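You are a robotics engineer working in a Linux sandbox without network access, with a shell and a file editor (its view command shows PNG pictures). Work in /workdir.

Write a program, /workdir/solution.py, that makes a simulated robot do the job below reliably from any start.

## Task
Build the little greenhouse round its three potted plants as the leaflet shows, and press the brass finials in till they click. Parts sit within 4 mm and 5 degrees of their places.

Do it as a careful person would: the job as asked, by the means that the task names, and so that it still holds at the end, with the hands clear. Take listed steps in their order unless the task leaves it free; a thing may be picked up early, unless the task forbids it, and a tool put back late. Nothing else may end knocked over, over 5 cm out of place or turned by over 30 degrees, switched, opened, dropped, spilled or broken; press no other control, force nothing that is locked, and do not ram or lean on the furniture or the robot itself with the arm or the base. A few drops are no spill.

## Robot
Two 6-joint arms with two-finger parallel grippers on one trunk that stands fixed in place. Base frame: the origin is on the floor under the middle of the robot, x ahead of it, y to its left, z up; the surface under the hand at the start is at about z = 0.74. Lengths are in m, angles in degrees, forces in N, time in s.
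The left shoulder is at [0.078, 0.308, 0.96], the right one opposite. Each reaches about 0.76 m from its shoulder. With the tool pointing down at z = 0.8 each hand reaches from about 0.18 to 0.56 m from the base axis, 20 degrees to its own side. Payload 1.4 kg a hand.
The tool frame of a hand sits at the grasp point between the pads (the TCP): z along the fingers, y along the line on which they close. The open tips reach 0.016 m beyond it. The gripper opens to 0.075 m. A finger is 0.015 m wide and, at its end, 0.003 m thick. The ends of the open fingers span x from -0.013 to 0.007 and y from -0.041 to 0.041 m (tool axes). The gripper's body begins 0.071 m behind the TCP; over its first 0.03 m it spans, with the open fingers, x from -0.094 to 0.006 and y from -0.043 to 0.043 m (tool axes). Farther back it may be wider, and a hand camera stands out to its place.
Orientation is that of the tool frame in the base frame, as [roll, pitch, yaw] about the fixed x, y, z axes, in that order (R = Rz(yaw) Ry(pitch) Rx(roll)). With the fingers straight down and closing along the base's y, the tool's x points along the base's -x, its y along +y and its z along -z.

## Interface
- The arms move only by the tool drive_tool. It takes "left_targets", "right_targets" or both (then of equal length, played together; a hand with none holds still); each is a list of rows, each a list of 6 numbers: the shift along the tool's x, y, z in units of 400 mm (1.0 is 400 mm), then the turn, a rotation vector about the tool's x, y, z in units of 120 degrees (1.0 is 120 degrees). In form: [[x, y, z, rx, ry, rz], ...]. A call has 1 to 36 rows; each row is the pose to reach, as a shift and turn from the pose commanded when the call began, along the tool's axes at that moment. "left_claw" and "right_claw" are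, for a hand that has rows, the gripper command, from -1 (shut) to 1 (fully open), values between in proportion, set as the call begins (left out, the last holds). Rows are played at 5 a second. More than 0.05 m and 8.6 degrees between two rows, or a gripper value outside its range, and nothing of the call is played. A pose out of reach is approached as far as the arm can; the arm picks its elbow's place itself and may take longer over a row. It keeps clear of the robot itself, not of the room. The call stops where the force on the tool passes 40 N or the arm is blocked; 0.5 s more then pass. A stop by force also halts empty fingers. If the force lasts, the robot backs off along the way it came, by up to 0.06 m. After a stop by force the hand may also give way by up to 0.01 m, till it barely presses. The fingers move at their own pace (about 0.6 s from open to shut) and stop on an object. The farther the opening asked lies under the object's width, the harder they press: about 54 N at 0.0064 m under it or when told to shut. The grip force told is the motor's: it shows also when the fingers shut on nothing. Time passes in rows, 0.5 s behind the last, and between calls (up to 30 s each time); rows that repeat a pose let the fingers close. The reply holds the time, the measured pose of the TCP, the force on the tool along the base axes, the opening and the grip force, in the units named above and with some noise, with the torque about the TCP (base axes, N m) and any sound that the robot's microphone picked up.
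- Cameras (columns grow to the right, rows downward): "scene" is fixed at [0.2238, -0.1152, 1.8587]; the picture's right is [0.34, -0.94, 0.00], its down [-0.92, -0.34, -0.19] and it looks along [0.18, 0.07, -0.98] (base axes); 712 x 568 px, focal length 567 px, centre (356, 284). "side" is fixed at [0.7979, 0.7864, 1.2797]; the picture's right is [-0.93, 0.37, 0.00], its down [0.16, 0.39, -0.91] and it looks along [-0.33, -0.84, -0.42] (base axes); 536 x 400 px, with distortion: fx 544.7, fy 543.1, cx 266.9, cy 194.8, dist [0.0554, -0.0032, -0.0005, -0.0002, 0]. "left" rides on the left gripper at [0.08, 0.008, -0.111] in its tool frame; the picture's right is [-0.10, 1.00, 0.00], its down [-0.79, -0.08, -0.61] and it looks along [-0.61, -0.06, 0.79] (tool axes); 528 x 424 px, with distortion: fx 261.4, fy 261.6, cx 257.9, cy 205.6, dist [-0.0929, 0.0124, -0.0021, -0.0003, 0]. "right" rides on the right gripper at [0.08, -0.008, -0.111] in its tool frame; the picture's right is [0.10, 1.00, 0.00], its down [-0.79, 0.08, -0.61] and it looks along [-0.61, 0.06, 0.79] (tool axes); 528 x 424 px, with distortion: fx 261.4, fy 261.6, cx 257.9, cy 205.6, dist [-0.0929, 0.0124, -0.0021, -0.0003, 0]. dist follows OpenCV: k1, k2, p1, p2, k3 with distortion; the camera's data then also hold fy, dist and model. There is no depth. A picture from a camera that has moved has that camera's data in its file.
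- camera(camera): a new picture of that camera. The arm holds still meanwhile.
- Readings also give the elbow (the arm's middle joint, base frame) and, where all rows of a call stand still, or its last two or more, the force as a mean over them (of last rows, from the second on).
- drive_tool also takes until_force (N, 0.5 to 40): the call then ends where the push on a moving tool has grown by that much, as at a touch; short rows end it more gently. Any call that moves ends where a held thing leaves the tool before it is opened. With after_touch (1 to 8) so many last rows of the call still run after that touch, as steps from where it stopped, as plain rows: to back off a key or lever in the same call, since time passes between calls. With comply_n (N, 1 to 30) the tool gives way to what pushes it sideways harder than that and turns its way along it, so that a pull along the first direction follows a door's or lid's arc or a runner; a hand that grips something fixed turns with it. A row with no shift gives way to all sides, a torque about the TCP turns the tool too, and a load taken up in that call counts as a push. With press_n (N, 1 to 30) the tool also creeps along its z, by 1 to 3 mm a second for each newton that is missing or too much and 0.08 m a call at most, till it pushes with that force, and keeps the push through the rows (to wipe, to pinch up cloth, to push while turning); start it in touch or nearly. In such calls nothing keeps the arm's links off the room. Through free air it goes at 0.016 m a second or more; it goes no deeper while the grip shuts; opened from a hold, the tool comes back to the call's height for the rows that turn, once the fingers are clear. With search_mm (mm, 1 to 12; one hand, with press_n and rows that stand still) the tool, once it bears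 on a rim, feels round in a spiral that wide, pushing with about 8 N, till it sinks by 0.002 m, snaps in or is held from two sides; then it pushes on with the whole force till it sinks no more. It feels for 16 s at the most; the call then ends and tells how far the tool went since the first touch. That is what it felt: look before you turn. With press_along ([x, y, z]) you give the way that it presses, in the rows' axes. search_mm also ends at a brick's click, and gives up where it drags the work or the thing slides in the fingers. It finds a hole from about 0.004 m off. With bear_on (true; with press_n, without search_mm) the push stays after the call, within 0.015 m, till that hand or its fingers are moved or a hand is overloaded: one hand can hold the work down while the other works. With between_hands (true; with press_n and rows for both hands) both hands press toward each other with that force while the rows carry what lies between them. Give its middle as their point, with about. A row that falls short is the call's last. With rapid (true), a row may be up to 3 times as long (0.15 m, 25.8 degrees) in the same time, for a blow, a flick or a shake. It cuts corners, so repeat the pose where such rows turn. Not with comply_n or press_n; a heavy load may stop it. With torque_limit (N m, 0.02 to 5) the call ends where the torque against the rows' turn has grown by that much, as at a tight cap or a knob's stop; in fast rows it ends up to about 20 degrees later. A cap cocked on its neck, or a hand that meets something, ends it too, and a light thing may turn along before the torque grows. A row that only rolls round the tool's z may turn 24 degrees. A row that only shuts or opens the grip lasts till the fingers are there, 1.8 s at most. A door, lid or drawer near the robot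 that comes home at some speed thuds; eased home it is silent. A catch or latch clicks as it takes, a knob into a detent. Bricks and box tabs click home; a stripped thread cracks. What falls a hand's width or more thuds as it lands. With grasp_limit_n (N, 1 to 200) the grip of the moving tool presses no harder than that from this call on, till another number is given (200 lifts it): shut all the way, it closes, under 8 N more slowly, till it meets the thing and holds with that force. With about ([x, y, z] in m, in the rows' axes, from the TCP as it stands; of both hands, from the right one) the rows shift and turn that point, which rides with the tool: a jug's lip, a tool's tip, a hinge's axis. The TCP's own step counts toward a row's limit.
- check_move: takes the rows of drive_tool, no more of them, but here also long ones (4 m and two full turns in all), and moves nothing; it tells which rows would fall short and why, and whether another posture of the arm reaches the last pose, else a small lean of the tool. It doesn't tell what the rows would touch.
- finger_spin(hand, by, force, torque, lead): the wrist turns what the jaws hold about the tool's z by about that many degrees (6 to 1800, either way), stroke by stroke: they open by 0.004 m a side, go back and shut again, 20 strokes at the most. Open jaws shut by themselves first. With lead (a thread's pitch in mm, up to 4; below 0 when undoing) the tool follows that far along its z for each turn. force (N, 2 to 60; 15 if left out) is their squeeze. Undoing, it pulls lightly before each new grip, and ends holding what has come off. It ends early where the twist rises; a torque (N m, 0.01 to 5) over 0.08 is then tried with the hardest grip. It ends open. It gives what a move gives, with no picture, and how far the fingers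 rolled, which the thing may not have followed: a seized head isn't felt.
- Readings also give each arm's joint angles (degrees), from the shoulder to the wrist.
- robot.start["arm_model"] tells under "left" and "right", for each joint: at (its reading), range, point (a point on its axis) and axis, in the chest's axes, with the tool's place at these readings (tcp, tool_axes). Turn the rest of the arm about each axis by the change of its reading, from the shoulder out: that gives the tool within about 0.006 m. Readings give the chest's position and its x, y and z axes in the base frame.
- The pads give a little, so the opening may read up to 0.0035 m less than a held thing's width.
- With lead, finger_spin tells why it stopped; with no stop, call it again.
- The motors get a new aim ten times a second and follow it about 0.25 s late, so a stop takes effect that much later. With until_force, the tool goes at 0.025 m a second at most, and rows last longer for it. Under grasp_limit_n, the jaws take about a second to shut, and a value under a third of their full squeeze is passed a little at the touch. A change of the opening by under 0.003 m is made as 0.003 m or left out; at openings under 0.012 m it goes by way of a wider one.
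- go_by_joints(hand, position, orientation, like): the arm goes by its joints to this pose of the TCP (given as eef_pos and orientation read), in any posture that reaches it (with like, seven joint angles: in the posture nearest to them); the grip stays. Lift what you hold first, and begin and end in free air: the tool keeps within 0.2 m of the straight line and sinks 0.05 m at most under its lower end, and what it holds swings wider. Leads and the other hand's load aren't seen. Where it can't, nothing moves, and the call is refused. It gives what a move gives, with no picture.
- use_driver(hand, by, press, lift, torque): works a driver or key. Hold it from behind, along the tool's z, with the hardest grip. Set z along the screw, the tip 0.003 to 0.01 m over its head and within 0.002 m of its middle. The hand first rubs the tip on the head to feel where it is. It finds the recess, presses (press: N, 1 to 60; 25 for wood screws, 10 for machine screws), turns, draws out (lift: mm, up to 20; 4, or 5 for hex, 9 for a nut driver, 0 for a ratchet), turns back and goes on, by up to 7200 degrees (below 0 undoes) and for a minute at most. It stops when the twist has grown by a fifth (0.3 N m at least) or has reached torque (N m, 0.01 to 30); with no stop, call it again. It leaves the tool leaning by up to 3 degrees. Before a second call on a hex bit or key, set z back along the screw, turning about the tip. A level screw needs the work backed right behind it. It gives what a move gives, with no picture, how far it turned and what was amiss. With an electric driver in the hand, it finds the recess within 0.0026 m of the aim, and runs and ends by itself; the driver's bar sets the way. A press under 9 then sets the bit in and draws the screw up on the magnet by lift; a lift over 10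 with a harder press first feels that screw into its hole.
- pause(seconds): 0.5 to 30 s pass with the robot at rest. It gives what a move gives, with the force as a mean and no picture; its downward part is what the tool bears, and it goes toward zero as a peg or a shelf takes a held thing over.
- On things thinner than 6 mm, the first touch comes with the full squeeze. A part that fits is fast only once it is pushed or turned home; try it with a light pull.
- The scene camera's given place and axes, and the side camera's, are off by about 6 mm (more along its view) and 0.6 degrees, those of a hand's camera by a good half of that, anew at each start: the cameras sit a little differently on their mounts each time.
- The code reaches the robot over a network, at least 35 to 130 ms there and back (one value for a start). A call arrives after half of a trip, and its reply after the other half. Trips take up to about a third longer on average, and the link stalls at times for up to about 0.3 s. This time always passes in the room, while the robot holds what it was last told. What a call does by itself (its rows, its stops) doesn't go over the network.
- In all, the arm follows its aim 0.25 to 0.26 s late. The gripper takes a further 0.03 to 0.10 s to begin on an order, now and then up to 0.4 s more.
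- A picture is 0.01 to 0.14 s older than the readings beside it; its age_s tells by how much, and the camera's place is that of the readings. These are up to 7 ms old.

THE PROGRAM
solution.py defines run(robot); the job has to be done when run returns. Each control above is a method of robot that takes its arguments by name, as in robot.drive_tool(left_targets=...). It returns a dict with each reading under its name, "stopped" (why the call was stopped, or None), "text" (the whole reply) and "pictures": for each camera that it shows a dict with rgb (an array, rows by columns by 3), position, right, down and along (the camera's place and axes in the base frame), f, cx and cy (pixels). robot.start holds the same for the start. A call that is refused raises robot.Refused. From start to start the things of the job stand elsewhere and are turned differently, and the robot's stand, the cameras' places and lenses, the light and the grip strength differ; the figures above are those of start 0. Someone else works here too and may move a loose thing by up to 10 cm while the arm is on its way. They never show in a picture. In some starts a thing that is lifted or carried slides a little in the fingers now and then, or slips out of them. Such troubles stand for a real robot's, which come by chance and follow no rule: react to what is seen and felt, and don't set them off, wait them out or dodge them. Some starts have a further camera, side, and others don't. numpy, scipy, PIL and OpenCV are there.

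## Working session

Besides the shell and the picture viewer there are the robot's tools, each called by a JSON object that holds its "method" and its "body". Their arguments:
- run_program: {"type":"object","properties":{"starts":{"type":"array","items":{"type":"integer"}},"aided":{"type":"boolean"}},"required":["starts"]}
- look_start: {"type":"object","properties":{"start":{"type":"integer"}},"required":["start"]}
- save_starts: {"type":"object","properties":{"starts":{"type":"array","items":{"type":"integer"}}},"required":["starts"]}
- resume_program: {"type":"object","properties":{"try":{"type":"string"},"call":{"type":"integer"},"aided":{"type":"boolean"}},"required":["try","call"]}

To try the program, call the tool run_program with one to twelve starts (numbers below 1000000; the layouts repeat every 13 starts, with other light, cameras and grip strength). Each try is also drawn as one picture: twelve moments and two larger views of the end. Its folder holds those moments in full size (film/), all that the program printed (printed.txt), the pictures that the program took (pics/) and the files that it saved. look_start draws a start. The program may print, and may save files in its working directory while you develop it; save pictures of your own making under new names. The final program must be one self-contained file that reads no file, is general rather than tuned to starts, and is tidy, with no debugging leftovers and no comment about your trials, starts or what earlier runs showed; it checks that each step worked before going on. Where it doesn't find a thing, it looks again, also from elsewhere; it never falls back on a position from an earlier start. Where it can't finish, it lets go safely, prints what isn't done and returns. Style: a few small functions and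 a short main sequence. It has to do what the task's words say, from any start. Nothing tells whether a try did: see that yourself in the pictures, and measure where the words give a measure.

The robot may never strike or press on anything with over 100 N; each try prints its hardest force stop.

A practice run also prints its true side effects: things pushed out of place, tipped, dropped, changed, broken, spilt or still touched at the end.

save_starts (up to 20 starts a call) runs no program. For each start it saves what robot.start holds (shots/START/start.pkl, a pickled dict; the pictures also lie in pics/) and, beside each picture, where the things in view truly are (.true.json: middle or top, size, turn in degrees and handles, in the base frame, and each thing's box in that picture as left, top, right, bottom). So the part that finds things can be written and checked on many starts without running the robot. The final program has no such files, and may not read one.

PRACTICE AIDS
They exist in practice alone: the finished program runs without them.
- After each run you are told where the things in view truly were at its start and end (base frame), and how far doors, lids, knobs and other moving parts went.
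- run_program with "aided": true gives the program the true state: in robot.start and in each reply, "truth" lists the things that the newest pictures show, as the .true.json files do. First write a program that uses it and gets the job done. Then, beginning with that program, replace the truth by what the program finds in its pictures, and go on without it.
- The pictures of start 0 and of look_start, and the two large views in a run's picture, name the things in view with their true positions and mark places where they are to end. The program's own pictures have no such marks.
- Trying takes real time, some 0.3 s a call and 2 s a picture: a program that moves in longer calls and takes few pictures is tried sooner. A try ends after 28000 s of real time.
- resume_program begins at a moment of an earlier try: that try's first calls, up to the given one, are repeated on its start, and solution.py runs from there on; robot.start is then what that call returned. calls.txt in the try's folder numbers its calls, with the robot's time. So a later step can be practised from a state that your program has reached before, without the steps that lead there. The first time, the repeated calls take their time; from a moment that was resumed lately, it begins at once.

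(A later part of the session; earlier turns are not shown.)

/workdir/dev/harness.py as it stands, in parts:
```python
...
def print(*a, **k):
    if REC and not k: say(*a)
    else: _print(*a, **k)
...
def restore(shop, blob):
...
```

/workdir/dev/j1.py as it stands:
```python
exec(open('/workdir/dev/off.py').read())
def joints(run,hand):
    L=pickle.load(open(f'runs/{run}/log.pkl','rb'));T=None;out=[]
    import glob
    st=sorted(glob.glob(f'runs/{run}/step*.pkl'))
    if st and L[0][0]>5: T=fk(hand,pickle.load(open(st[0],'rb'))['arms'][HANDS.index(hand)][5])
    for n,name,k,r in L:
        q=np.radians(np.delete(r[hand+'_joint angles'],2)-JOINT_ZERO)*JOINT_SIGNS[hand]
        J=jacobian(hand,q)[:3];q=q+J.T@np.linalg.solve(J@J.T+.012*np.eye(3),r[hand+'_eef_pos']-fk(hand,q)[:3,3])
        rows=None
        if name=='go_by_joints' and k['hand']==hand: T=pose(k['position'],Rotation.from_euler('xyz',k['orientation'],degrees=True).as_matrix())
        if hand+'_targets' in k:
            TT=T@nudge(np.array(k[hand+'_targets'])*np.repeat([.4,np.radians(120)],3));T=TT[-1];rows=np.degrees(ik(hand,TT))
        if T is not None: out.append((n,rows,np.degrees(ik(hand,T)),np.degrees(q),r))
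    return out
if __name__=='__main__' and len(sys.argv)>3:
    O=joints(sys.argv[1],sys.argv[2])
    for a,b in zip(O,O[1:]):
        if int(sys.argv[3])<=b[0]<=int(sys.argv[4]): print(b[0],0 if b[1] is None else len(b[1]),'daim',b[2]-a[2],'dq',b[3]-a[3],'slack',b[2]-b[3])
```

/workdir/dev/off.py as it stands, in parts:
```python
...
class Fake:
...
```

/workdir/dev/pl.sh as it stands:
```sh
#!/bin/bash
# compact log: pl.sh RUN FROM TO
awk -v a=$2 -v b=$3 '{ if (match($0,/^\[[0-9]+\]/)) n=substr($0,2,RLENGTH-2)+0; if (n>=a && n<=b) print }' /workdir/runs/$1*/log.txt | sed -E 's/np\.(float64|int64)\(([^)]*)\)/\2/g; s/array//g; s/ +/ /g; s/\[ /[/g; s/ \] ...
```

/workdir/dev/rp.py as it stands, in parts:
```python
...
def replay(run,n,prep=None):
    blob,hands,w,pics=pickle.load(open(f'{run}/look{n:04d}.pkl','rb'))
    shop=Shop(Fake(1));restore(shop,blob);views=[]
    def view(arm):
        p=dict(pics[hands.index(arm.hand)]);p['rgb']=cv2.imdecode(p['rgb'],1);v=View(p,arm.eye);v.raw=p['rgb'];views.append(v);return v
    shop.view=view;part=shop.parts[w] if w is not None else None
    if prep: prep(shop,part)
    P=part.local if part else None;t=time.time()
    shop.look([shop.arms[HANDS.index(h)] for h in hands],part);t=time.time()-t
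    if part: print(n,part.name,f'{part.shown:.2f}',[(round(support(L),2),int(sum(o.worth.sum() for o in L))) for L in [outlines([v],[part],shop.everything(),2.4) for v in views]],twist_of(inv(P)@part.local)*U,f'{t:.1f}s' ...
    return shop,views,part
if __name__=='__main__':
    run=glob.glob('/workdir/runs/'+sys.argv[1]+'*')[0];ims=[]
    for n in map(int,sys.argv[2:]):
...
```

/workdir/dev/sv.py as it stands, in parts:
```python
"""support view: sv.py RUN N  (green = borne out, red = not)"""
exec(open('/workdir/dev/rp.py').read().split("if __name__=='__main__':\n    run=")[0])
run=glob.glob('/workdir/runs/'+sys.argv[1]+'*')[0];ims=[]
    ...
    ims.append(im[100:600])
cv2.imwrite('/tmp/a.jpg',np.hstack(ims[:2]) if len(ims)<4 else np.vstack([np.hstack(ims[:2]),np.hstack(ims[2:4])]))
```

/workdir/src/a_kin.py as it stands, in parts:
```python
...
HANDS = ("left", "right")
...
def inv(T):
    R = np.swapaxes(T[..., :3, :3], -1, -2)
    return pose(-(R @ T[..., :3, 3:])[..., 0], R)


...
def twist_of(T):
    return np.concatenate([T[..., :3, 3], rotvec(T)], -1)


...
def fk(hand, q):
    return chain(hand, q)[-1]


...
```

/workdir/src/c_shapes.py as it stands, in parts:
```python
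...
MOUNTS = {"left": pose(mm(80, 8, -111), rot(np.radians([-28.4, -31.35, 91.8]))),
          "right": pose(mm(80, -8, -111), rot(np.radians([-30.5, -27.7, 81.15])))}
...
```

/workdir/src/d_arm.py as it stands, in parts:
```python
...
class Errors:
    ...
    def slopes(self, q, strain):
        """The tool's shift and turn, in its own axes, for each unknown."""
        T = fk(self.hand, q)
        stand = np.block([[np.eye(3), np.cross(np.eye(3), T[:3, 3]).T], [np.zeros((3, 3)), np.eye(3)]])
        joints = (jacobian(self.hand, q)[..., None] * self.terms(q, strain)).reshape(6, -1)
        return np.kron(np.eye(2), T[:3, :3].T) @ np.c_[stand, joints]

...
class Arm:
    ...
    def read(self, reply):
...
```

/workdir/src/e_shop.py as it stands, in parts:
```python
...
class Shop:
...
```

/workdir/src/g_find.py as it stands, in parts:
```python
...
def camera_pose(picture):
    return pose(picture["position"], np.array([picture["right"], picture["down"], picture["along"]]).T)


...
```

{"method": "run_program", "body": {"starts": [0,2,3,4]}}

```text
start 0: the program ran to its end; ended at 717 s after 425 calls; force stops 0; side effects: none; picture: runs/023_start0/film.png
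truly, at the start (base frame, m): small aloe pot middle [0.428, -0.05, 0.778], turned -70.0 degrees; small moss pot middle [0.546, 0.198, 0.778], turned 32.0 degrees; small houseleek pot middle [0.428, -0.193, 0.778], turned -149.0 degrees; corner post middle [0.66, 0.25, 0.816], turned -90.0 degrees; corner post middle [0.6, 0.25, 0.816], turned -90.0 degrees; corner post middle [0.54, 0.25, 0.816], turned -90.0 degrees; corner post middle [0.48, 0.25, 0.816], turned -90.0 degrees; wide pane middle [0.67, 0.11, 0.798], turned -90.0 degrees; narrow pane middle [0.566, 0.11, 0.798], turned -90.0 degrees; wide pane middle [0.618, 0.11, 0.798], turned -90.0 degrees; narrow pane middle [0.514, 0.11, 0.798], turned -90.0 degrees; eaves frame middle [0.625, -0.37, 0.755], turned -90.0 degrees; ridge bar middle [0.447, -0.475, 0.758], turned 0.0 degrees; gable middle [0.455, 0.11, 0.776], turned -90.0 degrees; roof pane middle [0.495, -0.34, 0.758], turned -90.0 degrees; gable middle [0.395, 0.11, 0.776], turned -90.0 degrees
truly, at the end (base frame, m): small aloe pot middle [0.56, -0.068, 0.799], turned -23.0 degrees; small moss pot middle [0.559, -0.116, 0.799], turned 63.0 degrees; small houseleek pot middle [0.559, -0.161, 0.799], turned -163.0 degrees; corner post middle [0.514, -0.035, 0.82], turned -90.0 degrees; corner post middle [0.606, -0.035, 0.82], turned -90.0 degrees; corner post middle [0.514, -0.195, 0.82], turned 180.0 degrees; corner post middle [0.606, -0.195, 0.82], turned -180.0 degrees; wide pane middle [0.67, 0.11, 0.798], turned -90.0 degrees; narrow pane middle [0.566, 0.11, 0.798], turned -90.0 degrees; wide pane middle [0.616, 0.108, 0.799], turned -90.0 degrees; narrow pane middle [0.514, 0.11, 0.798], turned -90.0 degrees; eaves frame middle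 [0.625, -0.37, 0.755], turned -90.0 degrees; ridge bar middle [0.447, -0.475, 0.758], turned 0.0 degrees; gable middle [0.455, 0.11, 0.776], turned -90.0 degrees; roof pane middle [0.495, -0.34, 0.758], turned -90.0 degrees; gable middle [0.395, 0.11, 0.776], turned -90.0 degrees
[38] left offsets [ 1.6 -0.2  1.   3.8 -2.9 -2.1] stand [10.  -2.2 -1.3  0.  -0.  -0.2] lag [0.7 1.4 0.9 1.  0.9 1.  0.6 1.1 1.1 1.2 0.9 1. ]
[38] right offsets [ 0.1  0.2  0.4  0.5 -0.4  1.3] stand [ 2.1 -4.8  0.2 -0.  -0.   0. ] lag [0.3 1.2 1.2 1.2 1.1 0.8 0.7 1.  1.6 1.4 1.2 0.9]
[49] set_down ('left', ([ 435.3, -118.6,  749. ]))
[49] Trying again: no clear way for the left arm.
[49] set_down ('left', ([ 435.3, -118.6,  749. ]))
[327] REPLY drive_tool stopped in row 5 (right hand): the held thing left the tool; the commanded pose is now the measured one None
[329] Trying again: the wide has slipped out.
[333] Trying again: the wide is not where it was seen.
[343] Trying again: the wide is not where it was seen.
[353] Trying again: the wide is not where it was seen.
[364] Trying again: the wide is not where it was seen.
[400] Trying again: the wide has slipped out.
[425] Trying again: the wide is not where it was seen.
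[425] FAILED
[425] END 7 t=716 real=532

start 2: the program ran to its end; ended at 1886 s after 1255 calls; force stops 0; side effects: none; picture: runs/023_start2/film.png
truly, at the start (base frame, m): small aloe pot middle [0.392, -0.155, 0.778], turned -53.0 degrees; small moss pot middle [0.378, -0.072, 0.778], turned 31.0 degrees; small houseleek pot middle [0.297, -0.145, 0.778], turned -144.0 degrees; corner post middle [0.61, 0.25, 0.816], turned -90.0 degrees; corner post middle [0.55, 0.25, 0.816], turned -90.0 degrees; corner post middle [0.49, 0.25, 0.816], turned -90.0 degrees; corner post middle [0.43, 0.25, 0.816], turned -90.0 degrees; wide pane middle [0.62, 0.11, 0.798], turned -90.0 degrees; narrow pane middle [0.516, 0.11, 0.798], turned -90.0 degrees; wide pane middle [0.568, 0.11, 0.798], turned -90.0 degrees; narrow pane middle [0.464, 0.11, 0.798], turned -90.0 degrees; eaves frame middle [0.651, -0.421, 0.755], turned -10.0 degrees; ridge bar middle [0.276, -0.294, 0.749], turned 96.0 degrees; gable middle [0.405, 0.11, 0.776], turned -90.0 degrees; roof pane middle [0.492, -0.321, 0.758], turned 81.0 degrees; gable middle [0.345, 0.11, 0.776], turned -90.0 degrees
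truly, at the end (base frame, m): small aloe pot middle [0.51, -0.066, 0.799], turned 38.0 degrees; small moss pot middle [0.511, -0.114, 0.799], turned 29.0 degrees; small houseleek pot middle [0.51, -0.162, 0.799], turned 112.0 degrees; corner post middle [0.464, -0.035, 0.82], turned -179.0 degrees; corner post middle [0.556, -0.034, 0.82], turned -90.0 degrees; corner post middle [0.465, -0.195, 0.82], turned -180.0 degrees; corner post middle [0.557, -0.194, 0.82], turned -180.0 degrees; wide pane middle [0.465, -0.115, 0.819], turned -89.0 degrees; narrow pane middle [0.512, -0.195, 0.819], turned -179.0 degrees; wide pane middle [0.557, -0.114, 0.819], turned -89.0 degrees; narrow pane middle [0.511, -0.035, 0.819], turned 0.0 degrees; eaves frame middle [0.511, -0.114, 0.876], turned 90.0 degrees; ridge bar middle [0.511, -0.114, 0.921], turned -89.0 degrees; gable middle [0.511, -0.048, 0.899], turned -180.0 degrees; roof pane middle [0.385, -0.371, 0.77], turned 140.0 degrees; gable middle [0.512, -0.18, 0.899], turned -180.0 degrees
[38] left offsets [ 0.6 -0.3  0.3 -1.1 -0.8 -1.9] stand [-8.3  5.3 -1.1 -0.  -0.   0.3] lag [0.5 1.2 1.2 1.2 1.1 1.  0.6 1.1 1.3 1.3 1.  1. ]
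[38] right offsets [ 0.7 -0.6  0.  -2.5 -1.2  2.6] stand [-11.8   6.3  -0.2  -0.   -0.   -0.2] lag [0.4 1.4 1.1 1.  0.8 0.5 0.7 1.3 1.3 1.3 0.6 0.8]
[48] REPLY drive_tool stopped in row 8 (right hand): the held thing left the tool; the commanded pose is now the measured one None
[49] Trying again: the red has slipped out.
[302] Trying again: the post does not go in.
[491] hand_over left
[512] hand_over right
[953] Trying again: the ridge does not go in.
[953] hand_over right
[1052] Trying again: the finial does not go in.
[1071] REPLY drive_tool None snap
[1125] REPLY drive_tool None snap
[1135] Trying again: the roof is not where it was seen.
[1145] set_down ('right', ([ 365.5, -354.2,  749. ]))
[1160] Trying again: the roof is not where it was seen.
[1191] Trying again: the roof has slipped out.
[1224] Trying again: the roof has slipped out.
[1255] Trying again: the roof has slipped out.
[1255] FAILED
[1255] END 17 t=1886 real=1743

start 3: the program ran to its end; ended at 142 s after 84 calls; force stops 0; side effects: gh pot0 is still touched; picture: runs/023_start3/film.png
truly, at the start (base frame, m): small aloe pot middle [0.325, -0.042, 0.769], turned 122.0 degrees; small moss pot middle [0.35, 0.262, 0.778], turned -89.0 degrees; small houseleek pot middle [0.405, -0.034, 0.778], turned 113.0 degrees; corner post middle [0.66, 0.4, 0.816], turned -90.0 degrees; corner post middle [0.6, 0.4, 0.816], turned -90.0 degrees; corner post middle [0.54, 0.4, 0.816], turned -90.0 degrees; corner post middle [0.48, 0.4, 0.816], turned -90.0 degrees; wide pane middle [0.67, 0.26, 0.798], turned -90.0 degrees; narrow pane middle [0.566, 0.26, 0.798], turned -90.0 degrees; wide pane middle [0.618, 0.26, 0.798], turned -90.0 degrees; narrow pane middle [0.514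, 0.26, 0.798], turned -90.0 degrees; eaves frame middle [0.637, -0.274, 0.755], turned 3.0 degrees; ridge bar middle [0.42, -0.321, 0.758], turned -3.0 degrees; gable middle [0.455, 0.26, 0.776], turned -90.0 degrees; roof pane middle [0.495, -0.19, 0.758], turned -90.0 degrees; gable middle [0.395, 0.26, 0.776], turned -90.0 degrees
truly, at the end (base frame, m): small aloe pot middle [0.326, -0.044, 0.816], turned 122.0 degrees; small moss pot middle [0.559, 0.035, 0.799], turned -104.0 degrees; small houseleek pot middle [0.405, -0.034, 0.778], turned 113.0 degrees; corner post middle [0.66, 0.4, 0.816], turned -90.0 degrees; corner post middle [0.6, 0.4, 0.816], turned -90.0 degrees; corner post middle [0.54, 0.4, 0.816], turned -90.0 degrees; corner post middle [0.48, 0.4, 0.816], turned -90.0 degrees; wide pane middle [0.67, 0.26, 0.798], turned -90.0 degrees; narrow pane middle [0.566, 0.26, 0.798], turned -90.0 degrees; wide pane middle [0.618, 0.26, 0.798], turned -90.0 degrees; narrow pane middle [0.514, 0.26, 0.798], turned -90.0 degrees; eaves frame middle [0.637, -0.274, 0.755], turned 3.0 degrees; ridge bar middle [0.42, -0.321, 0.758], turned -3.0 degrees; gable middle [0.455, 0.26, 0.776], turned -90.0 degrees; roof pane middle [0.495, -0.19, 0.758], turned -90.0 degrees; gable middle [0.395, 0.26, 0.776], turned -90.0 degrees
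[38] left offsets [-0.1  0.5  0.   0.7  1.9 -0.9] stand [ 4.6 -6.4  0.3  0.  -0.  -0.2] lag [0.4 1.4 0.9 0.8 1.2 0.8 0.6 1.1 0.8 1.2 0.9 0.9]
[38] right offsets [-0.5 -0.2  0.6  2.4 -0.4 -1.7] stand [14.9 -2.4  0.5  0.   0.   0.4] lag [0.4 1.6 0.9 1.  1.4 0.9 0.6 1.  1.2 1.  0.7 1.1]
[84] Trying again: no clear way for the left arm.
[84] Trying again: no clear way for the left arm.
[84] Trying again: no clear way for the left arm.
[84] Trying again: no clear way for the left arm.
[84] Trying again: no clear way for the left arm.
[84] Trying again: no clear way for the left arm.
[84] Trying again: no clear way for the left arm.
[84] FAILED
[84] END 1 t=142 real=113

start 4: the program ran to its end; ended at 296 s after 204 calls; force stops 0; side effects: none; picture: runs/023_start4/film.png
truly, at the start (base frame, m): small aloe pot middle [0.358, -0.1, 0.778], turned -91.0 degrees; small moss pot middle [0.226, -0.097, 0.769], turned -84.0 degrees; small houseleek pot middle [0.248, 0.111, 0.778], turned 76.0 degrees; corner post middle [0.56, 0.3, 0.816], turned -90.0 degrees; corner post middle [0.5, 0.3, 0.816], turned -90.0 degrees; corner post middle [0.44, 0.3, 0.816], turned -90.0 degrees; corner post middle [0.38, 0.3, 0.816], turned -90.0 degrees; wide pane middle [0.57, 0.16, 0.798], turned -90.0 degrees; narrow pane middle [0.466, 0.16, 0.798], turned -90.0 degrees; wide pane middle [0.518, 0.16, 0.798], turned -90.0 degrees; narrow pane middle [0.414, 0.16, 0.798], turned -90.0 degrees; eaves frame middle [0.525, -0.32, 0.755], turned -90.0 degrees; ridge bar middle [0.347, -0.425, 0.758], turned 0.0 degrees; gable middle [0.355, 0.16, 0.776], turned -90.0 degrees; roof pane middle [0.42, -0.281, 0.758], turned 86.0 degrees; gable middle [0.295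, 0.16, 0.776], turned -90.0 degrees
truly, at the end (base frame, m): small aloe pot middle [0.358, -0.1, 0.778], turned -91.0 degrees; small moss pot middle [0.226, -0.097, 0.769], turned -84.0 degrees; small houseleek pot middle [0.248, 0.111, 0.778], turned 76.0 degrees; corner post middle [0.56, 0.3, 0.816], turned -90.0 degrees; corner post middle [0.5, 0.3, 0.816], turned -90.0 degrees; corner post middle [0.44, 0.3, 0.816], turned -90.0 degrees; corner post middle [0.38, 0.3, 0.816], turned -90.0 degrees; wide pane middle [0.57, 0.16, 0.798], turned -90.0 degrees; narrow pane middle [0.466, 0.16, 0.798], turned -90.0 degrees; wide pane middle [0.518, 0.16, 0.798], turned -90.0 degrees; narrow pane middle [0.414, 0.16, 0.798], turned -90.0 degrees; eaves frame middle [0.525, -0.32, 0.755], turned -90.0 degrees; ridge bar middle [0.347, -0.425, 0.758], turned 0.0 degrees; gable middle [0.355, 0.16, 0.776], turned -90.0 degrees; roof pane middle [0.42, -0.281, 0.758], turned 86.0 degrees; gable middle [0.295, 0.16, 0.776], turned -90.0 degrees
[38] left offsets [-0.1 -0.1  0.5  0.8  1.6  1.4] stand [ 2.3  0.1 -0.6  0.  -0.  -0.1] lag [0.4 1.  1.1 1.1 1.  0.7 0.5 1.  1.5 1.1 0.5 0.9]
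[38] right offsets [-1.  -0.4  1.5  3.5  2.4 -1.5] stand [18.3 -1.7  0.5  0.   0.   0.4] lag [0.4 1.5 1.1 1.  1.2 0.7 0.6 1.3 1.3 0.8 0.7 0.9]
[66] Trying again: the red has slipped out.
[77] REPLY drive_tool stopped in row 1 (right hand): the arm was blocked (arm near the robot's body); the commanded pose is now the measured one None
[78] Trying again: cannot get at the red.
[106] Trying again: the red has slipped out.
[112] REPLY drive_tool stopped in row 27 (right hand): the arm was blocked (arm near the robot's body); the commanded pose is now the measured one Non
[114] Trying again: no clear way for the right arm.
[142] Trying again: the red has slipped out.
[148] REPLY drive_tool stopped in row 22 (right hand): the arm was blocked (arm near the robot's body); the commanded pose is now the measured one Non
[150] Trying again: no clear way for the right arm.
[178] Trying again: the red has slipped out.
[204] FAILED
[204] END 0 t=296 real=181
```

```bash
cd /workdir && bash dev/pl.sh 023_start4 38 80; python dev/rp.py 023_start4 41 $(ls runs/023_start4/look00[5-6]*.pkl | sed -E 's/.*look0*([0-9]+).pkl/\1/' | head -1)
```

```text
[38] left offsets [-0.1 -0.1 0.5 0.8 1.6 1.4] stand [2.3 0.1 -0.6 0 0 -0.1] lag [0.4 1. 1.1 1.1 1. 0.7 0.5 1. 1.5 1.1 0.5 0.9]
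[38] right offsets [-1. -0.4 1.5 3.5 2.4 -1.5] stand [18.3 -1.7 0.5 0 0 0.4] lag [0.4 1.5 1.1 1. 1.2 0.7 0.6 1.3 1.3 0.8 0.7 0.9]
[38] === 0 red t=72 real=54
[38] take ('red', 'right', 'at', ([-234.8, -32. , -9.1]), 'tilt', 15.0, 'skew', 0, ([0 , -1.8, 39.8]))
[41] look r [0.3 -0.8 -1.9] red 0.59 [-0.3 0.1 0 -0.1 0 -0.1]
[43] look r [0.7 -0.7 -0.7] red 0.52 [-0.1 0 0 0 0.1 -0.1]
[45] look r [0 0.1 0] red 0.50 [0 -0.1 0 0 0.1 -0.1]
[47] look r [0 0 0] red 0.51 [0 0 0 0 0 -0.1]
[49] look r [-0.3 0 0.1] red 0.58 [0 -0.1 0 0 0.1 0]
[64] settle False 14 [14.9 26.1 -44.9] [4.8 -2.6 0] n 51.6 bend 126
[66] Trying again: the red has slipped out.
[71] take ('red', 'right', 'at', ([-235.1, -30.6, -9.]), 'tilt', 15.0, 'skew', 0, ([0 , -1.8, 39.8]))
[74] look r [-0.1 -1. -0.9] red 0.67 [-0.2 -1.4 0 0.1 0.3 0.2]
[76] look r [0 0 -0.1] red 0.67 [-0.1 0 0 0 0.2 0]
[77] REPLY drive_tool stopped in row 1 (right hand): the arm was blocked (arm near the robot's body); the commanded pose is now the measured one None
[78] Trying again: cannot get at the red.
[78] take ('red', 'right', 'at', ([-235.5, -32. , -9.]), 'tilt', 15.0, 'skew', 0, ([0 , -1.8, 39.8]))
41 red 0.59 [(np.float64(0.59), 112)] [-0.3  0.1 -0.  -0.1  0.  -0.1] 0.5sls: cannot access 'runs/023_start4/look00[5-6]*.pkl': No such file or directory
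```

```bash
cd /workdir && python - <<'E'
import sys; sys.argv=['x']
exec(open('dev/j1.py').read().split("if __name__")[0])
np.set_printoptions(precision=1)
O=joints('023_start4','right')
for n,rows,aim,q,r in O:
    if 38<n<53 or n in (76,77,78):
        print(n,'aim',aim,'slack',aim-q,'tcp',np.array(r['right_eef_pos'])*1000,'F',r['right_force'], [l for l in r['text'].split('\n') if not any(l.startswith(w) for w in ('time','left','right','chest','stops'))])
E
```

```text
39 aim [ 54.6  -1.7  46.5  27.    7.9 -34.6] slack [ 0.5 -1.   0.8 -1.1  0.7 -0.4] tcp [220.3 -84.9 851. ] F [2.1, 2.4, 1.2] []
40 aim [ 54.1  -0.7  45.7  28.1   7.2 -34.2] slack [ 0.  -0.1 -0.  -0.  -0.  -0. ] tcp [220.2 -85.2 850.5] F [0.9, -0.8, 0.1] []
42 aim [ 55.2   5.6  49.8  18.4   5.9 -32.1] slack [ 0.7  2.   2.1 -3.9 -0.7  1.1] tcp [219.9 -83.8 826.8] F [0.3, 0.2, 1.6] []
44 aim [ 55.5   5.8  50.2  18.2   6.9 -31.8] slack [ 1.   2.2  1.9 -3.6  0.3  1.4] tcp [219.5 -84.6 825.1] F [-0.1, 0.0, 1.3] []
46 aim [ 56.   10.9  52.2  11.4   6.8 -31.1] slack [  1.5   7.2   3.9 -10.3   0.2   2.1] tcp [219.4 -84.7 825. ] F [0.6, -0.2, 1.6] []
48 aim [ 56.3  11.2  52.5  11.1   7.7 -30.7] slack [  1.5   7.7   4.3 -12.7   1.    2.3] tcp [213.3 -90.3 825.1] F [0.7, 0.2, -0.1] []
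50 aim [ 56.7  14.3  53.5   7.4   6.1 -30.3] slack [  1.7  12.6   5.4 -20.6   0.1   2.3] tcp [ 206.5 -101.4  831.3] F [-0.2, -0.1, -0.5] []
51 aim [ 57.4  14.5  53.5   8.7   6.2 -29.9] slack [  2.4  12.8   5.4 -19.3   0.2   2.7] tcp [ 206.6 -101.4  831.3] F [1.3, -0.7, -1.0] []
52 aim [ 57.8  14.8  53.8   8.4   6.2 -29.5] slack [  2.8  13.1   5.8 -19.6   0.2   3.1] tcp [ 206.6 -101.3  831.3] F [0.9, -0.7, 0.0] []
77 aim [ 53.1   7.8  52.1  16.4   8.2 -34.5] slack [-4.7  8.1  4.1 -9.1  1.3 -1.4] tcp [203.5 -79.7 841.1] F [0.8, -0.1, 0.2] ["stopped in row 1 (right hand): the arm was blocked (arm near the robot's body); the commanded pose is now the measured one"]
78 aim [ 57.8  -0.3  48.   25.5   6.9 -33.1] slack [ 0. -0.  0. -0. -0.  0.] tcp [203.5 -79.7 841.1] F [0.2, 0.2, 0.0] []
```

View /workdir/runs/023_start4/film.png

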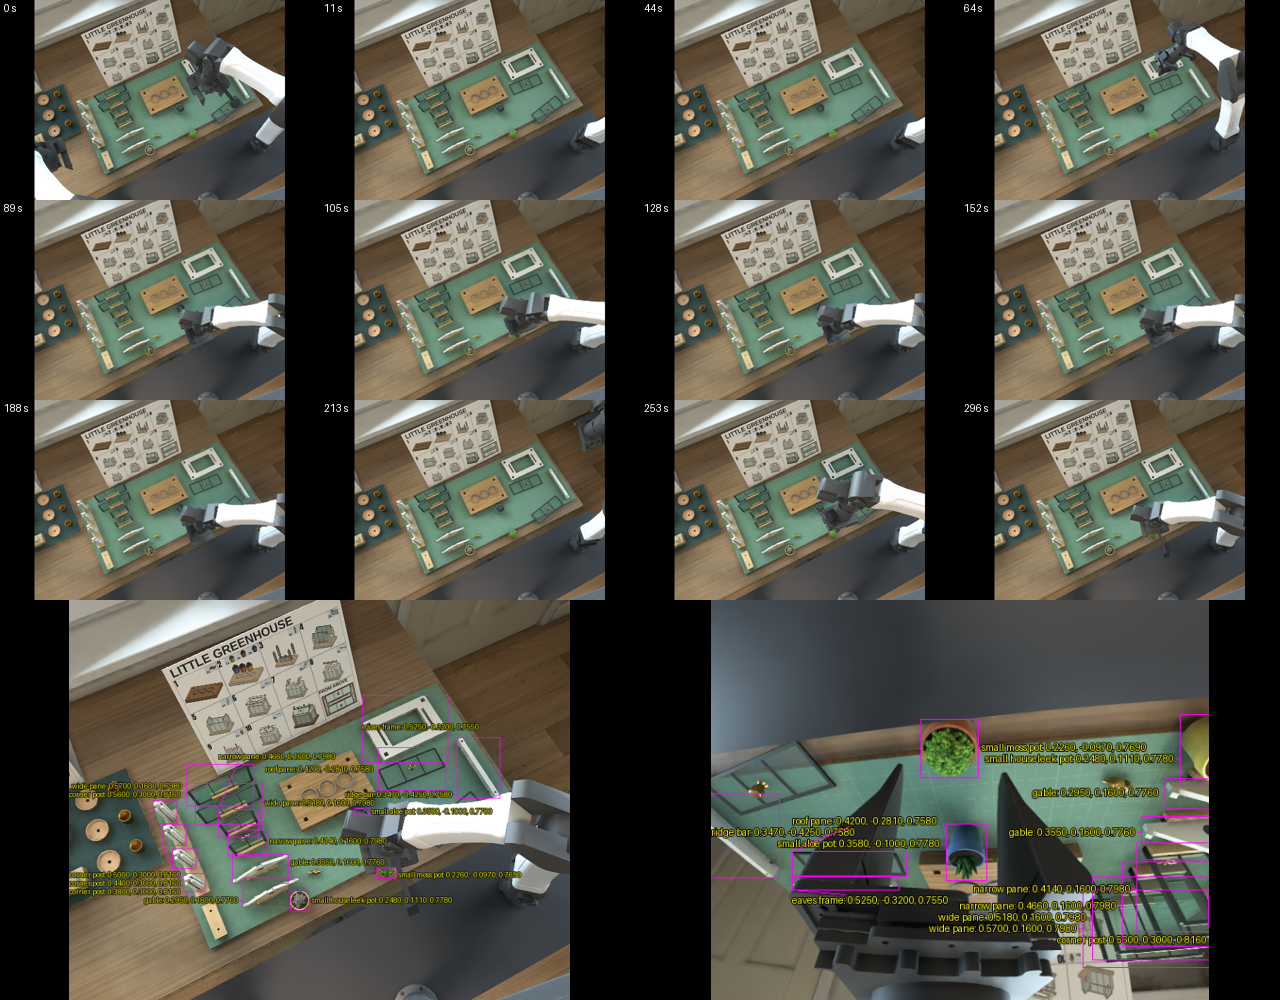

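```bash
cd /workdir && bash dev/pl.sh 023_start3 66 84 | head -14; echo; bash dev/pl.sh 023_start0 308 364 ; echo;  bash dev/pl.sh 023_start2 38 62; echo;  bash dev/pl.sh 023_start2 1130 1195
```

```text
[66] look l [0.5 -0.6 0.3] r [-0.1 0.1 -0.1] red 0.62 [-0.1 0 -0.3 -0.1 0.4 -0.1]
[71] look l [0.2 0 0.7] r [-0.1 0.1 0] red 0.72 [-0.5 -0.1 -0.3 0.5 -0.2 -0.2]
[71] DONE red [-0.5 -0.1 -0.3 0.5 -0.2 -0.2]
[71] === 1 blue t=117 real=96
[71] take ('blue', 'left', 'at', ([-235.7, -77.4, -9.]), 'tilt', 22.0, 'skew', 0, ([-2.6, -0.7, 39.5]))
[76] look l [6.7 7.4 2.2] blue 0.98 [0.1 -0.2 0.1 0 0.1 0.3]
[78] look l [-0.5 -0.3 -0.1] blue 0.98 [-0.1 0.1 0 0 0.1 -0.2]
[80] look l [0.7 1. -0.4] blue 0.99 [0 0 0 0.1 0 0]
[82] settle True 1 [0.3 0.5 -0.3] [0.1 -0.1 0.3] n 0.4 bend 86
[84] set_in_place ('left', 'opening', 40.3, 'tilt', 22.0, 'drop', 0.0)
[84] Trying again: no clear way for the left arm.
[84] set_in_place ('left', 'opening', 40.3, 'tilt', 22.0, 'drop', 0.0)
[84] Trying again: no clear way for the left arm.
[84] set_in_place ('left', 'opening', 40.3, 'tilt', 22.0, 'drop', 0.0)

[312] look l [-0.8 -1. -0.5] r [0 0.1 0] post 0.86 [0.1 0.2 0 0 0 -0.1]
[312] DONE post [0.1 0.2 0 0 0 -0.1]
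[312] === 7 wide t=489 real=403
[312] take ('wide', 'right', 'at', ([58.1, 225. , 0.2]), 'tilt', 52.0, 'skew', 16, ([0 , -54.3, 99.9]))
[317] look r [-0.1 -1.2 -0.9] wide 0.60 [0 0 0 0 0.1 0.1]
[319] look r [0.5 -0.1 -0.1] wide 0.20 [0 0 0 0 0 0]
[321] look r [0.8 0 1.7] wide 0.00 [0 0 0 0 0 0]
[323] look r [-1.4 -0.5 -2.2] wide 0.77 [0 0 0 0 0 0]
[325] settle True 1 [0.8 -0.7 -1.7] [0.8 0.3 0.3] n 1.0 bend 26
[327] REPLY drive_tool stopped in row 5 (right hand): the held thing left the tool; the commanded pose is now the measured one None
[329] Trying again: the wide has slipped out.
[329] take ('wide', 'left', 'at', ([110.2, 224.9, 0.1]), 'tilt', 60.0, 'skew', 12, ([0 , 18.9, 92.]))
[332] look lLOST [-1.2 -1.6 -2.1 -0.1 0.4 -0.1] wide 0.24 [0 0 0 0 0 0]
[333] look lLOST [-0.9 -1.2 -1.9 -0.1 0.5 -0.1] wide 0.32 [0 0 0 0 0 0]
[333] Trying again: the wide is not where it was seen.
[338] take ('wide', 'left', 'at', ([-113.3, -203.1, 0]), 'tilt', 83.0, 'skew', 0, ([0 , 31.9, 96.]))
[342] look l [-4.9 -1.5 -6.] wide 0.04 [0 0 0 0 0 0]
[343] look l [0.3 -0.3 -0.1] wide 0.10 [0 0 0 0 0 0]
[343] Trying again: the wide is not where it was seen.
[348] take ('wide', 'left', 'at', ([-113.3, -187.4, 0]), 'tilt', 83.0, 'skew', 0, ([0 , 31.9, 96.]))
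[352] look l [-2.5 -0.9 -2.1] wide 0.22 [0 0 0 0 0 0]
[353] look l [-0.1 0.1 -0.2] wide 0.09 [0 0 0 0 0 0]
[353] Trying again: the wide is not where it was seen.
[359] take ('wide', 'left', 'at', ([-113.3, -219. , 0]), 'tilt', 83.0, 'skew', 0, ([0 , 31.9, 96.]))
[363] look l [-2.9 -2.8 2.5] wide 0.07 [0 0 0 0 0 0]
[364] look l [0.6 -0.5 4.] wide 0.27 [0 0 0 0 0 0]
[364] Trying again: the wide is not where it was seen.

[38] left offsets [0.6 -0.3 0.3 -1.1 -0.8 -1.9] stand [-8.3 5.3 -1.1 0 0 0.3] lag [0.5 1.2 1.2 1.2 1.1 1. 0.6 1.1 1.3 1.3 1. 1.]
[38] right offsets [0.7 -0.6 0 -2.5 -1.2 2.6] stand [-11.8 6.3 -0.2 0 0 -0.2] lag [0.4 1.4 1.1 1. 0.8 0.5 0.7 1.3 1.3 1.3 0.6 0.8]
[38] === 0 red t=69 real=54
[38] take ('red', 'right', 'at', ([-132.1, 42.7, 0.1]), 'tilt', 15.0, 'skew', 0, ([-1.7, -0.5, 39.8]))
[41] look r [0.9 -1.4 -0.4] red 0.87 [-0.1 -0.1 0 -0.2 0.1 0.3]
[43] look r [0.2 -0.1 0.2] red 0.77 [-0.1 -0.1 0 -0.1 0 0.5]
[45] look r [-0.3 0.3 0] red 0.77 [0 -0.1 0.1 -0.1 0 0.3]
[46] settle True 0 [-0.5 -0.3 -1.1] [-0.1 0 -0.2] n 0.6 bend 88
[48] REPLY drive_tool stopped in row 8 (right hand): the held thing left the tool; the commanded pose is now the measured one None
[49] Trying again: the red has slipped out.
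[54] take ('red', 'right', 'at', ([-131.5, 40.9, 0]), 'tilt', 15.0, 'skew', 0, ([-0.5, -1.8, 39.8]))
[57] look r [2.2 -2.1 0.1] red 0.89 [-0.1 -0.3 0.1 -0.3 0 -0.4]
[59] look r [0.9 -0.5 0] red 0.84 [0.1 -0.1 0 0 0.1 0.3]
[61] look r [0.1 -0.3 0.1] red 0.87 [0 0 0 0 0 0.3]
[62] settle True 0 [0.5 -0.7 -0.3] [-0.2 0.1 0.1] n 0.7 bend 86

[1131] look l [-0.1 0.3 -0.1] r [0.1 0 -0.2] finial 0.89 [0.3 0.3 0.2 0.1 0 0]
[1131] DONE finial [-0.1 0.5 1.1 -0.1 -0.1 0]
[1131] === 17 roof t=1701 real=1580
[1131] take ('roof', 'right', 'at', ([-115.9, -306. , -0.4]), 'tilt', 7.0, 'skew', 0, ([0.7, -1.1, 23.9]))
[1134] look r [0.3 2.3 -1.] roof 0.21 [0 0 0 0 0 0]
[1135] look r [0 0 0] roof 0.21 [0 0 0 0 0 0]
[1135] Trying again: the roof is not where it was seen.
[1135] take ('roof', 'right', 'at', ([-18.3, -206.2, 0.1]), 'tilt', 0.0, 'skew', 0, ([0., 0., 24.]))
[1138] look r [0.3 1. 0.2] roof 0.86 [-0.1 0.1 0.2 0 0.1 -0.1]
[1140] look r [0 0.8 -0.2] roof 0.82 [0 0.1 0.2 0 0 0]
[1142] look r [-0.1 0.1 -0.3] roof 0.78 [0 -0.1 0 0 -0.1 0]
[1143] settle True 0 [0.7 0.2 0.5] [0.2 0.1 0.3] n 0.4 bend 60
[1145] set_down ('right', ([365.5, -354.2, 749.]))
[1148] look r [0.8 1.6 0.2] roof 0.84 [-0.4 0.3 -0.2 0.1 -0.2 0.1]
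[1150] sink False 1 [[-2.3, 1.3, -14.3]] F [-1.1 -1.6 10.3]
[1153] take ('roof', 'right', 'at', ([-141.4, -247.1, 0]), 'tilt', 60.0, 'skew', 0, ([8.7, 0 , 19.]))
[1156] look r [-2.2 0.2 -1.7] roof 0.41 [-5.1 -1.9 0.1 -0.3 0.3 -17.2]
[1156] take ('roof', 'right', 'at', ([-136.5, -244.7, 0.1]), 'tilt', 60.0, 'skew', 0, ([8.4, 2.2, 19.]))
[1159] look r [0.6 0.1 -0.1] roof 0.30 [0 0 0 0 0 0]
[1160] look r [0.2 0.1 -0.1] roof 0.30 [0 0 0 0 0 0]
[1160] Trying again: the roof is not where it was seen.
[1165] take ('roof', 'right', 'at', ([-132.2, -217.2, 0]), 'tilt', 60.0, 'skew', 0, ([8.4, 2.2, 19.]))
[1168] look r [-1.4 0.4 -1.4] roof 0.56 [-0.5 0.3 0.4 -0.1 -0.1 0.3]
[1170] look r [-0.5 0.4 -0.2] roof 0.65 [0.4 0.2 0.1 0.1 0 -0.1]
[1172] look r [0.3 0 0.2] roof 0.65 [0 0 0 0 0 -0.1]
[1174] look r [-0.4 0.3 0.1] roof 0.88 [-0.1 0 0 0 0 0]
[1189] settle False 14 [-8.8 1.7 -9.6] [0.4 1.3 -0.2] n 5.3 bend 151
[1191] Trying again: the roof has slipped out.
```

```bash
cd /workdir && cat > dev/m.py <<'E'
"""montage of saved look overlays: m.py RUN N..."""
import sys,glob,cv2,numpy as np
run=glob.glob('/workdir/runs/'+sys.argv[1]+'*')[0];ims=[]
for n in sys.argv[2:]:
    im=cv2.imread(f'{run}/look{int(n):04d}.jpg')
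    for k in range(im.shape[1]//1056):
        t=cv2.resize(im[:,k*1056:(k+1)*1056],None,fx=.7,fy=.7,interpolation=cv2.INTER_AREA);cv2.putText(t,n,(5,25),0,.8,(0,255,255),2);ims.append(t)
ims+=[0*ims[0]]*(len(ims)%2)
cv2.imwrite('/tmp/a.jpg',np.vstack([np.hstack(ims[i:i+2]) for i in range(0,len(ims),2)]))
E
python dev/m.py 023_start2 1134 1148 1156 1174
```

```text
(no output)
```

View /tmp/a.jpg

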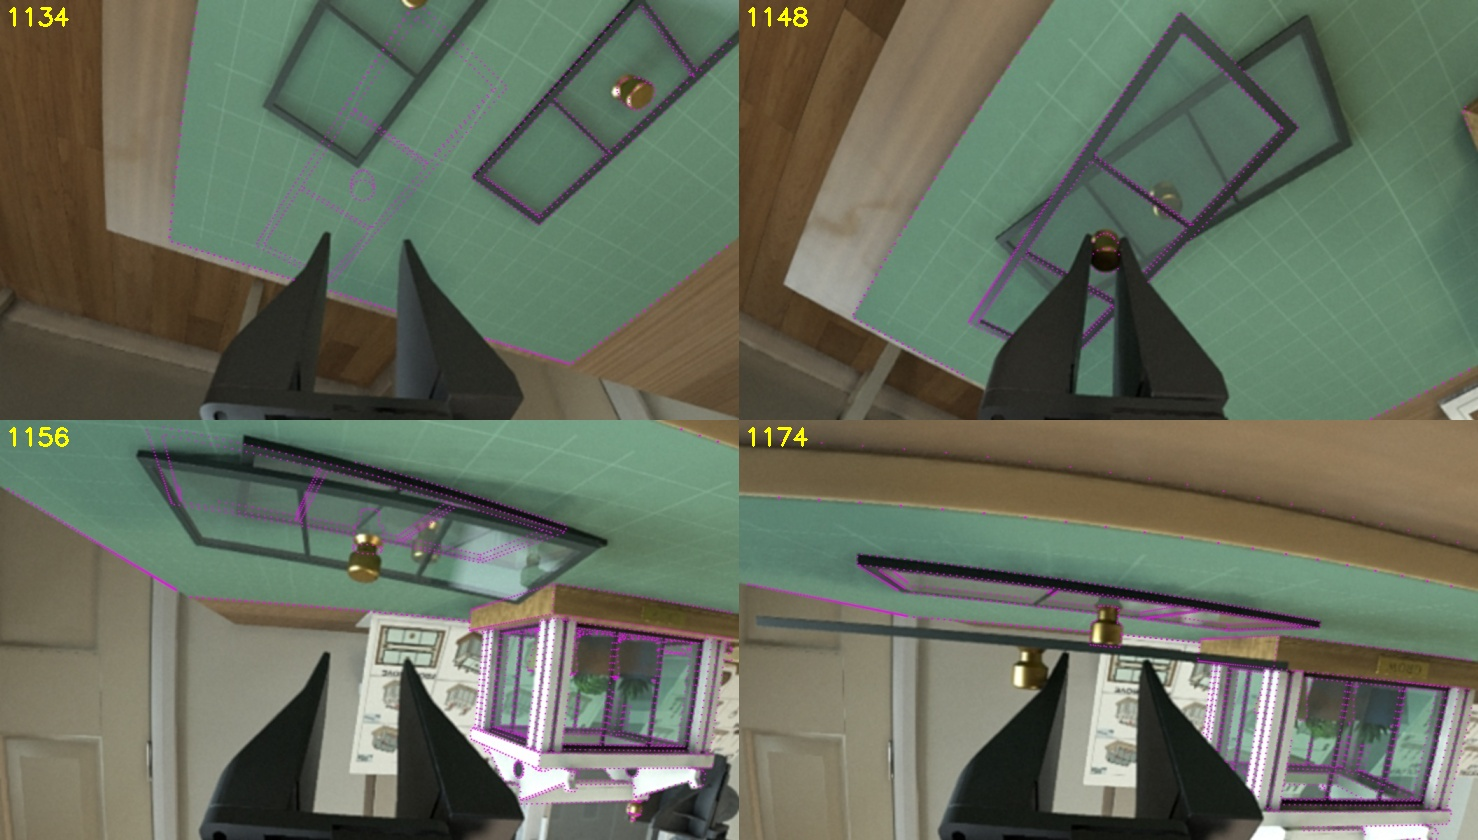

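```bash
cd /workdir && python dev/m.py 023_start0 317 321 323 332; python - <<'E'
import sys; sys.argv=['x']
exec(open('dev/j1.py').read().split("if __name__")[0])
np.set_printoptions(precision=1)
O=joints('023_start0','right')
for n,rows,aim,q,r in O:
    if 323<n<330:
        print(n,'aim',aim,'slack',aim-q,'tcp',np.array(r['right_eef_pos'])*1000,'F',r['right_force'],r['right_opening'],r['right_grasp_force'])
E
```

```text
324 aim [ 27.4  70.4 -52.2  24.5  33.6 -41.8] slack [ 0.4  2.  -1.8 -1.  -0.7  0.4] tcp [616.5  61.7 858.3] F [-8.5, -4.2, 0.3] 0.032 0.1
325 aim [ 27.8  68.5 -50.8  25.6  32.  -42.3] slack [ 0.4  0.1 -0.1  0.  -1.1 -0. ] tcp [616.7  63.4 858.1] F [1.2, 1.1, 0.3] 0.032 0.1
326 aim [ 27.8  68.5 -50.8  25.6  32.  -42.3] slack [ 0.4  0.2 -0.2 -0.7 -1.7  0.7] tcp [614.2  63.4 857.9] F [-0.5, -0.7, 0.8] 0.0068 9.0
327 aim [ 27.1  70.  -59.1  34.4  33.7 -43.1] slack [-0.3  2.1 -3.8  3.3  0.1  0.3] tcp [615.6  63.4 883.7] F [-0.3, -0.2, -0.5] 0.0 20.4
328 aim [ 27.4  67.8 -55.3  31.1  33.6 -43.4] slack [-0.1 -0.   0.  -0.   0.  -0. ] tcp [615.3  63.9 883.6] F [2.1, -0.1, 0.6] 0.0 20.3
329 aim [ 27.4  67.8 -55.3  31.1  33.6 -43.4] slack [-0.1 -0.   0.   0.   0.   0. ] tcp [615.3  63.9 883.5] F [2.2, 1.2, 0.5] 0.0 20.1
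```

View /tmp/a.jpg

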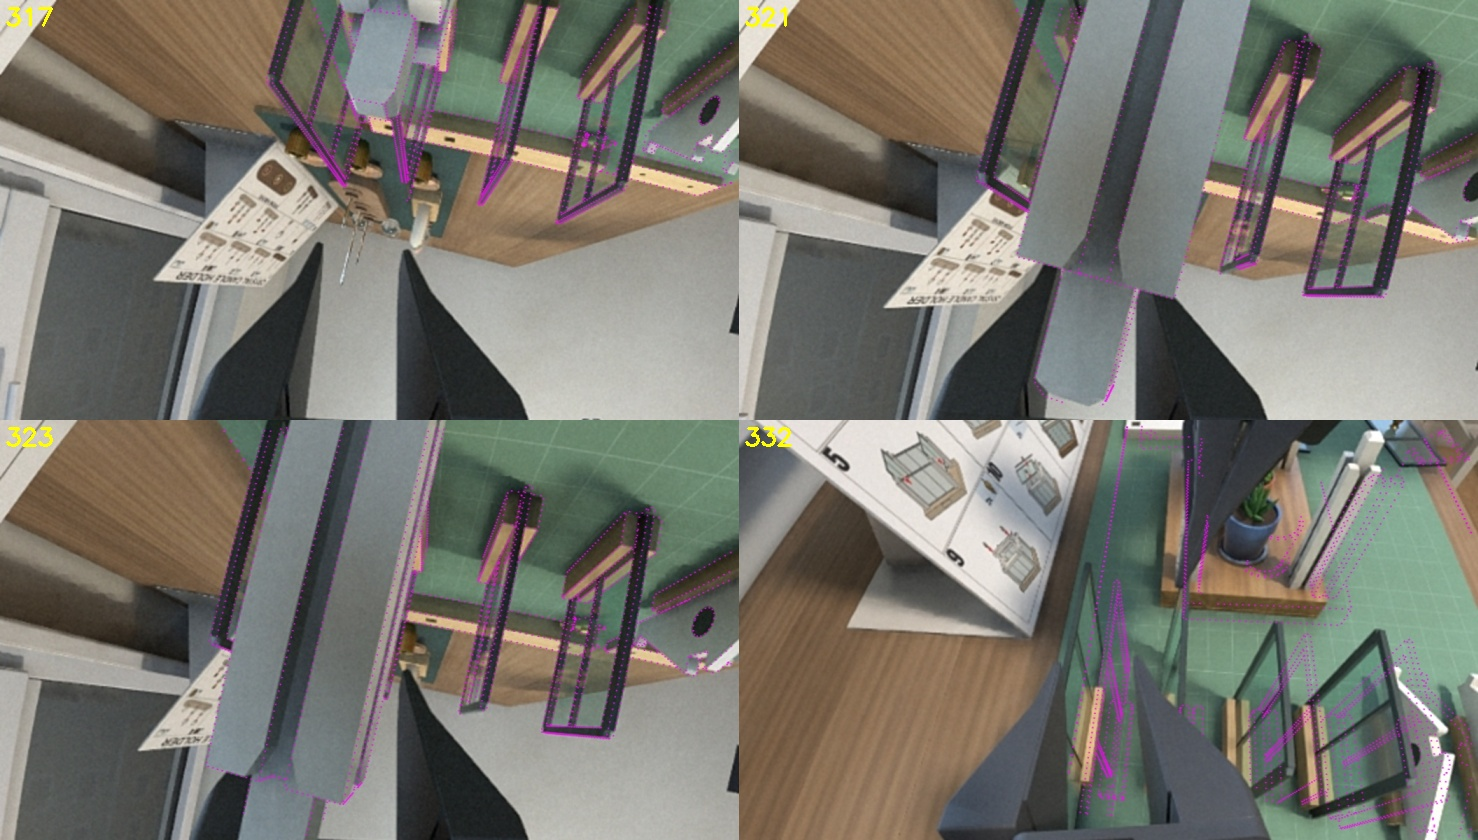

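```bash
cd /workdir && cat > dev/k1.py <<'E'
exec(open('/workdir/dev/rp.py').read().split("if __name__=='__main__':\n    run=")[0])
run=glob.glob('/workdir/runs/'+sys.argv[1]+'*')[0]
for n in map(int,sys.argv[2:]):
    blob,hands,w,pics=pickle.load(open(f'{run}/look{n:04d}.pkl','rb'))
    shop=Shop(Fake(1));restore(shop,blob)
    for h,p in zip(hands,pics):
        a=shop.arms[HANDS.index(h)];H=a.errors.slopes(a.q,a.strain)
        print(n,h,'cam vs reading',twist_of(inv(fk(h,a.reading)@MOUNTS[h])@camera_pose(p))*U,'q',np.degrees(a.reading).round(),'sd',np.sqrt(np.diag(H@a.errors.cov@H.T))*U)
E
python dev/k1.py 023_start0 312 317 332 333 342 352; python dev/k1.py 023_start3 71 76 78;  python - <<'E'
import sys; sys.argv=['x']
exec(open('dev/j1.py').read().split("if __name__")[0])
np.set_printoptions(precision=1)
O=joints('023_start0','left')
for n,rows,aim,q,r in O:
    if 328<n<336:
        print(n,'aim',aim,'slack',aim-q,'tcp',np.array(r['left_eef_pos'])*1000,'F',r['left_force'],r['time'], [l for l in r['text'].split('\n') if not any(l.startswith(w) for w in ('time','left','right','chest','stops'))])
E
```

```text
312 left cam vs reading [-0.  -0.9 -1.2 -0.  -0.   0. ] q [-41.  55. -40.  47.  22. -35.] sd [1.7 1.5 1.5 0.2 0.3 0.2]
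312 right cam vs reading [ 0.  -0.5  1.4  0.  -0.   0. ] q [  7.  13.  23.  24.  39. -64.] sd [0.6 0.6 0.5 0.1 0.1 0.1]
317 right cam vs reading [-0.1 -0.5  1.1 -0.  -0.   0.1] q [ 25.  59. -46.  30.  35. -43.] sd [3.6 2.6 2.3 0.4 0.4 0.4]
332 left cam vs reading [ 1.4  1.1  1.6 -0.   0.6 -0.2] q [  -1.   77.  -59.   44.  -57. -110.] sd [3.5 1.8 2.8 0.4 0.4 0.7]
333 left cam vs reading [ 5.   5.3 11.8 -0.4  2.7 -1. ] q [  -1.   77.  -59.   44.  -57. -110.] sd [3.  1.7 2.6 0.3 0.4 0.6]
342 left cam vs reading [-1.1  0.1 -0.3 -0.  -0.  -0.1] q [-48.  60. -19. -35. -39.   9.] sd [3.9 2.9 1.8 0.4 0.4 0.4]
352 left cam vs reading [-1.   0.1 -0.2 -0.  -0.  -0. ] q [-47.  57. -14. -37. -40.   9.] sd [3.7 2.8 1.8 0.4 0.4 0.4]
71 left cam vs reading [ 0.1 -0.8 -1.   0.  -0.1 -0. ] q [-29.  54. -30.  37.   4. -12.] sd [1.8 1.5 1.4 0.2 0.3 0.2]
71 right cam vs reading [ 0.4 -0.6  1.1 -0.  -0.  -0. ] q [ 23.  20.  33. -15.  20.  23.] sd [0.7 0.6 0.4 0.1 0.1 0.1]
76 left cam vs reading [-0.9  0.2 -0.1 -0.1  0.1  0. ] q [-67.  39.   9.  37.  20.  99.] sd [2.8 2.9 2.4 0.5 0.3 0.8]
78 left cam vs reading [-0.9  0.1  0.4 -0.2  0.   0.1] q [-68.  39.   8.  39.  20.  98.] sd [1.  1.1 1.  0.2 0.3 0.2]
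329 aim [54.1  0.  -5.1 70.9  2.9  2.6] slack [ 0.1  0.   0.  -0.   0.   0. ] tcp [ 237.5  562.8 1068.7] F [0.8, 0.7, -0.2] 520.9 []
330 aim [  -2.8   79.4  -66.5   46.4  -55.3 -110.7] slack [-1.   4.2 -2.9  3.2  0.9 -0.7] tcp [670.5 120.2 937.6] F [-14.2, 3.9, 5.6] 527.1 []
331 aim [  -1.7   75.2  -63.5   43.2  -56.3 -110. ] slack [-0.3 -1.4 -4.9 -0.8  1.1  0.4] tcp [658.1 122.3 896. ] F [-21.1, -0.8, -1.4] 528.0 []
334 aim [54.7 -2.7 -4.6 71.7  4.3  3.5] slack [ 0.5 -0.5  0.5  0.8  0.6  1.1] tcp [ 232.6  561.  1080.1] F [2.1, 1.8, 2.5] 535.5 []
335 aim [54.2 -2.2 -5.1 70.9  3.7  2.4] slack [ 0.2 -0.  -0.3  0.1  0.  -0.1] tcp [ 233.1  560.1 1078.4] F [-0.9, -0.7, -1.1] 536.3 []
```

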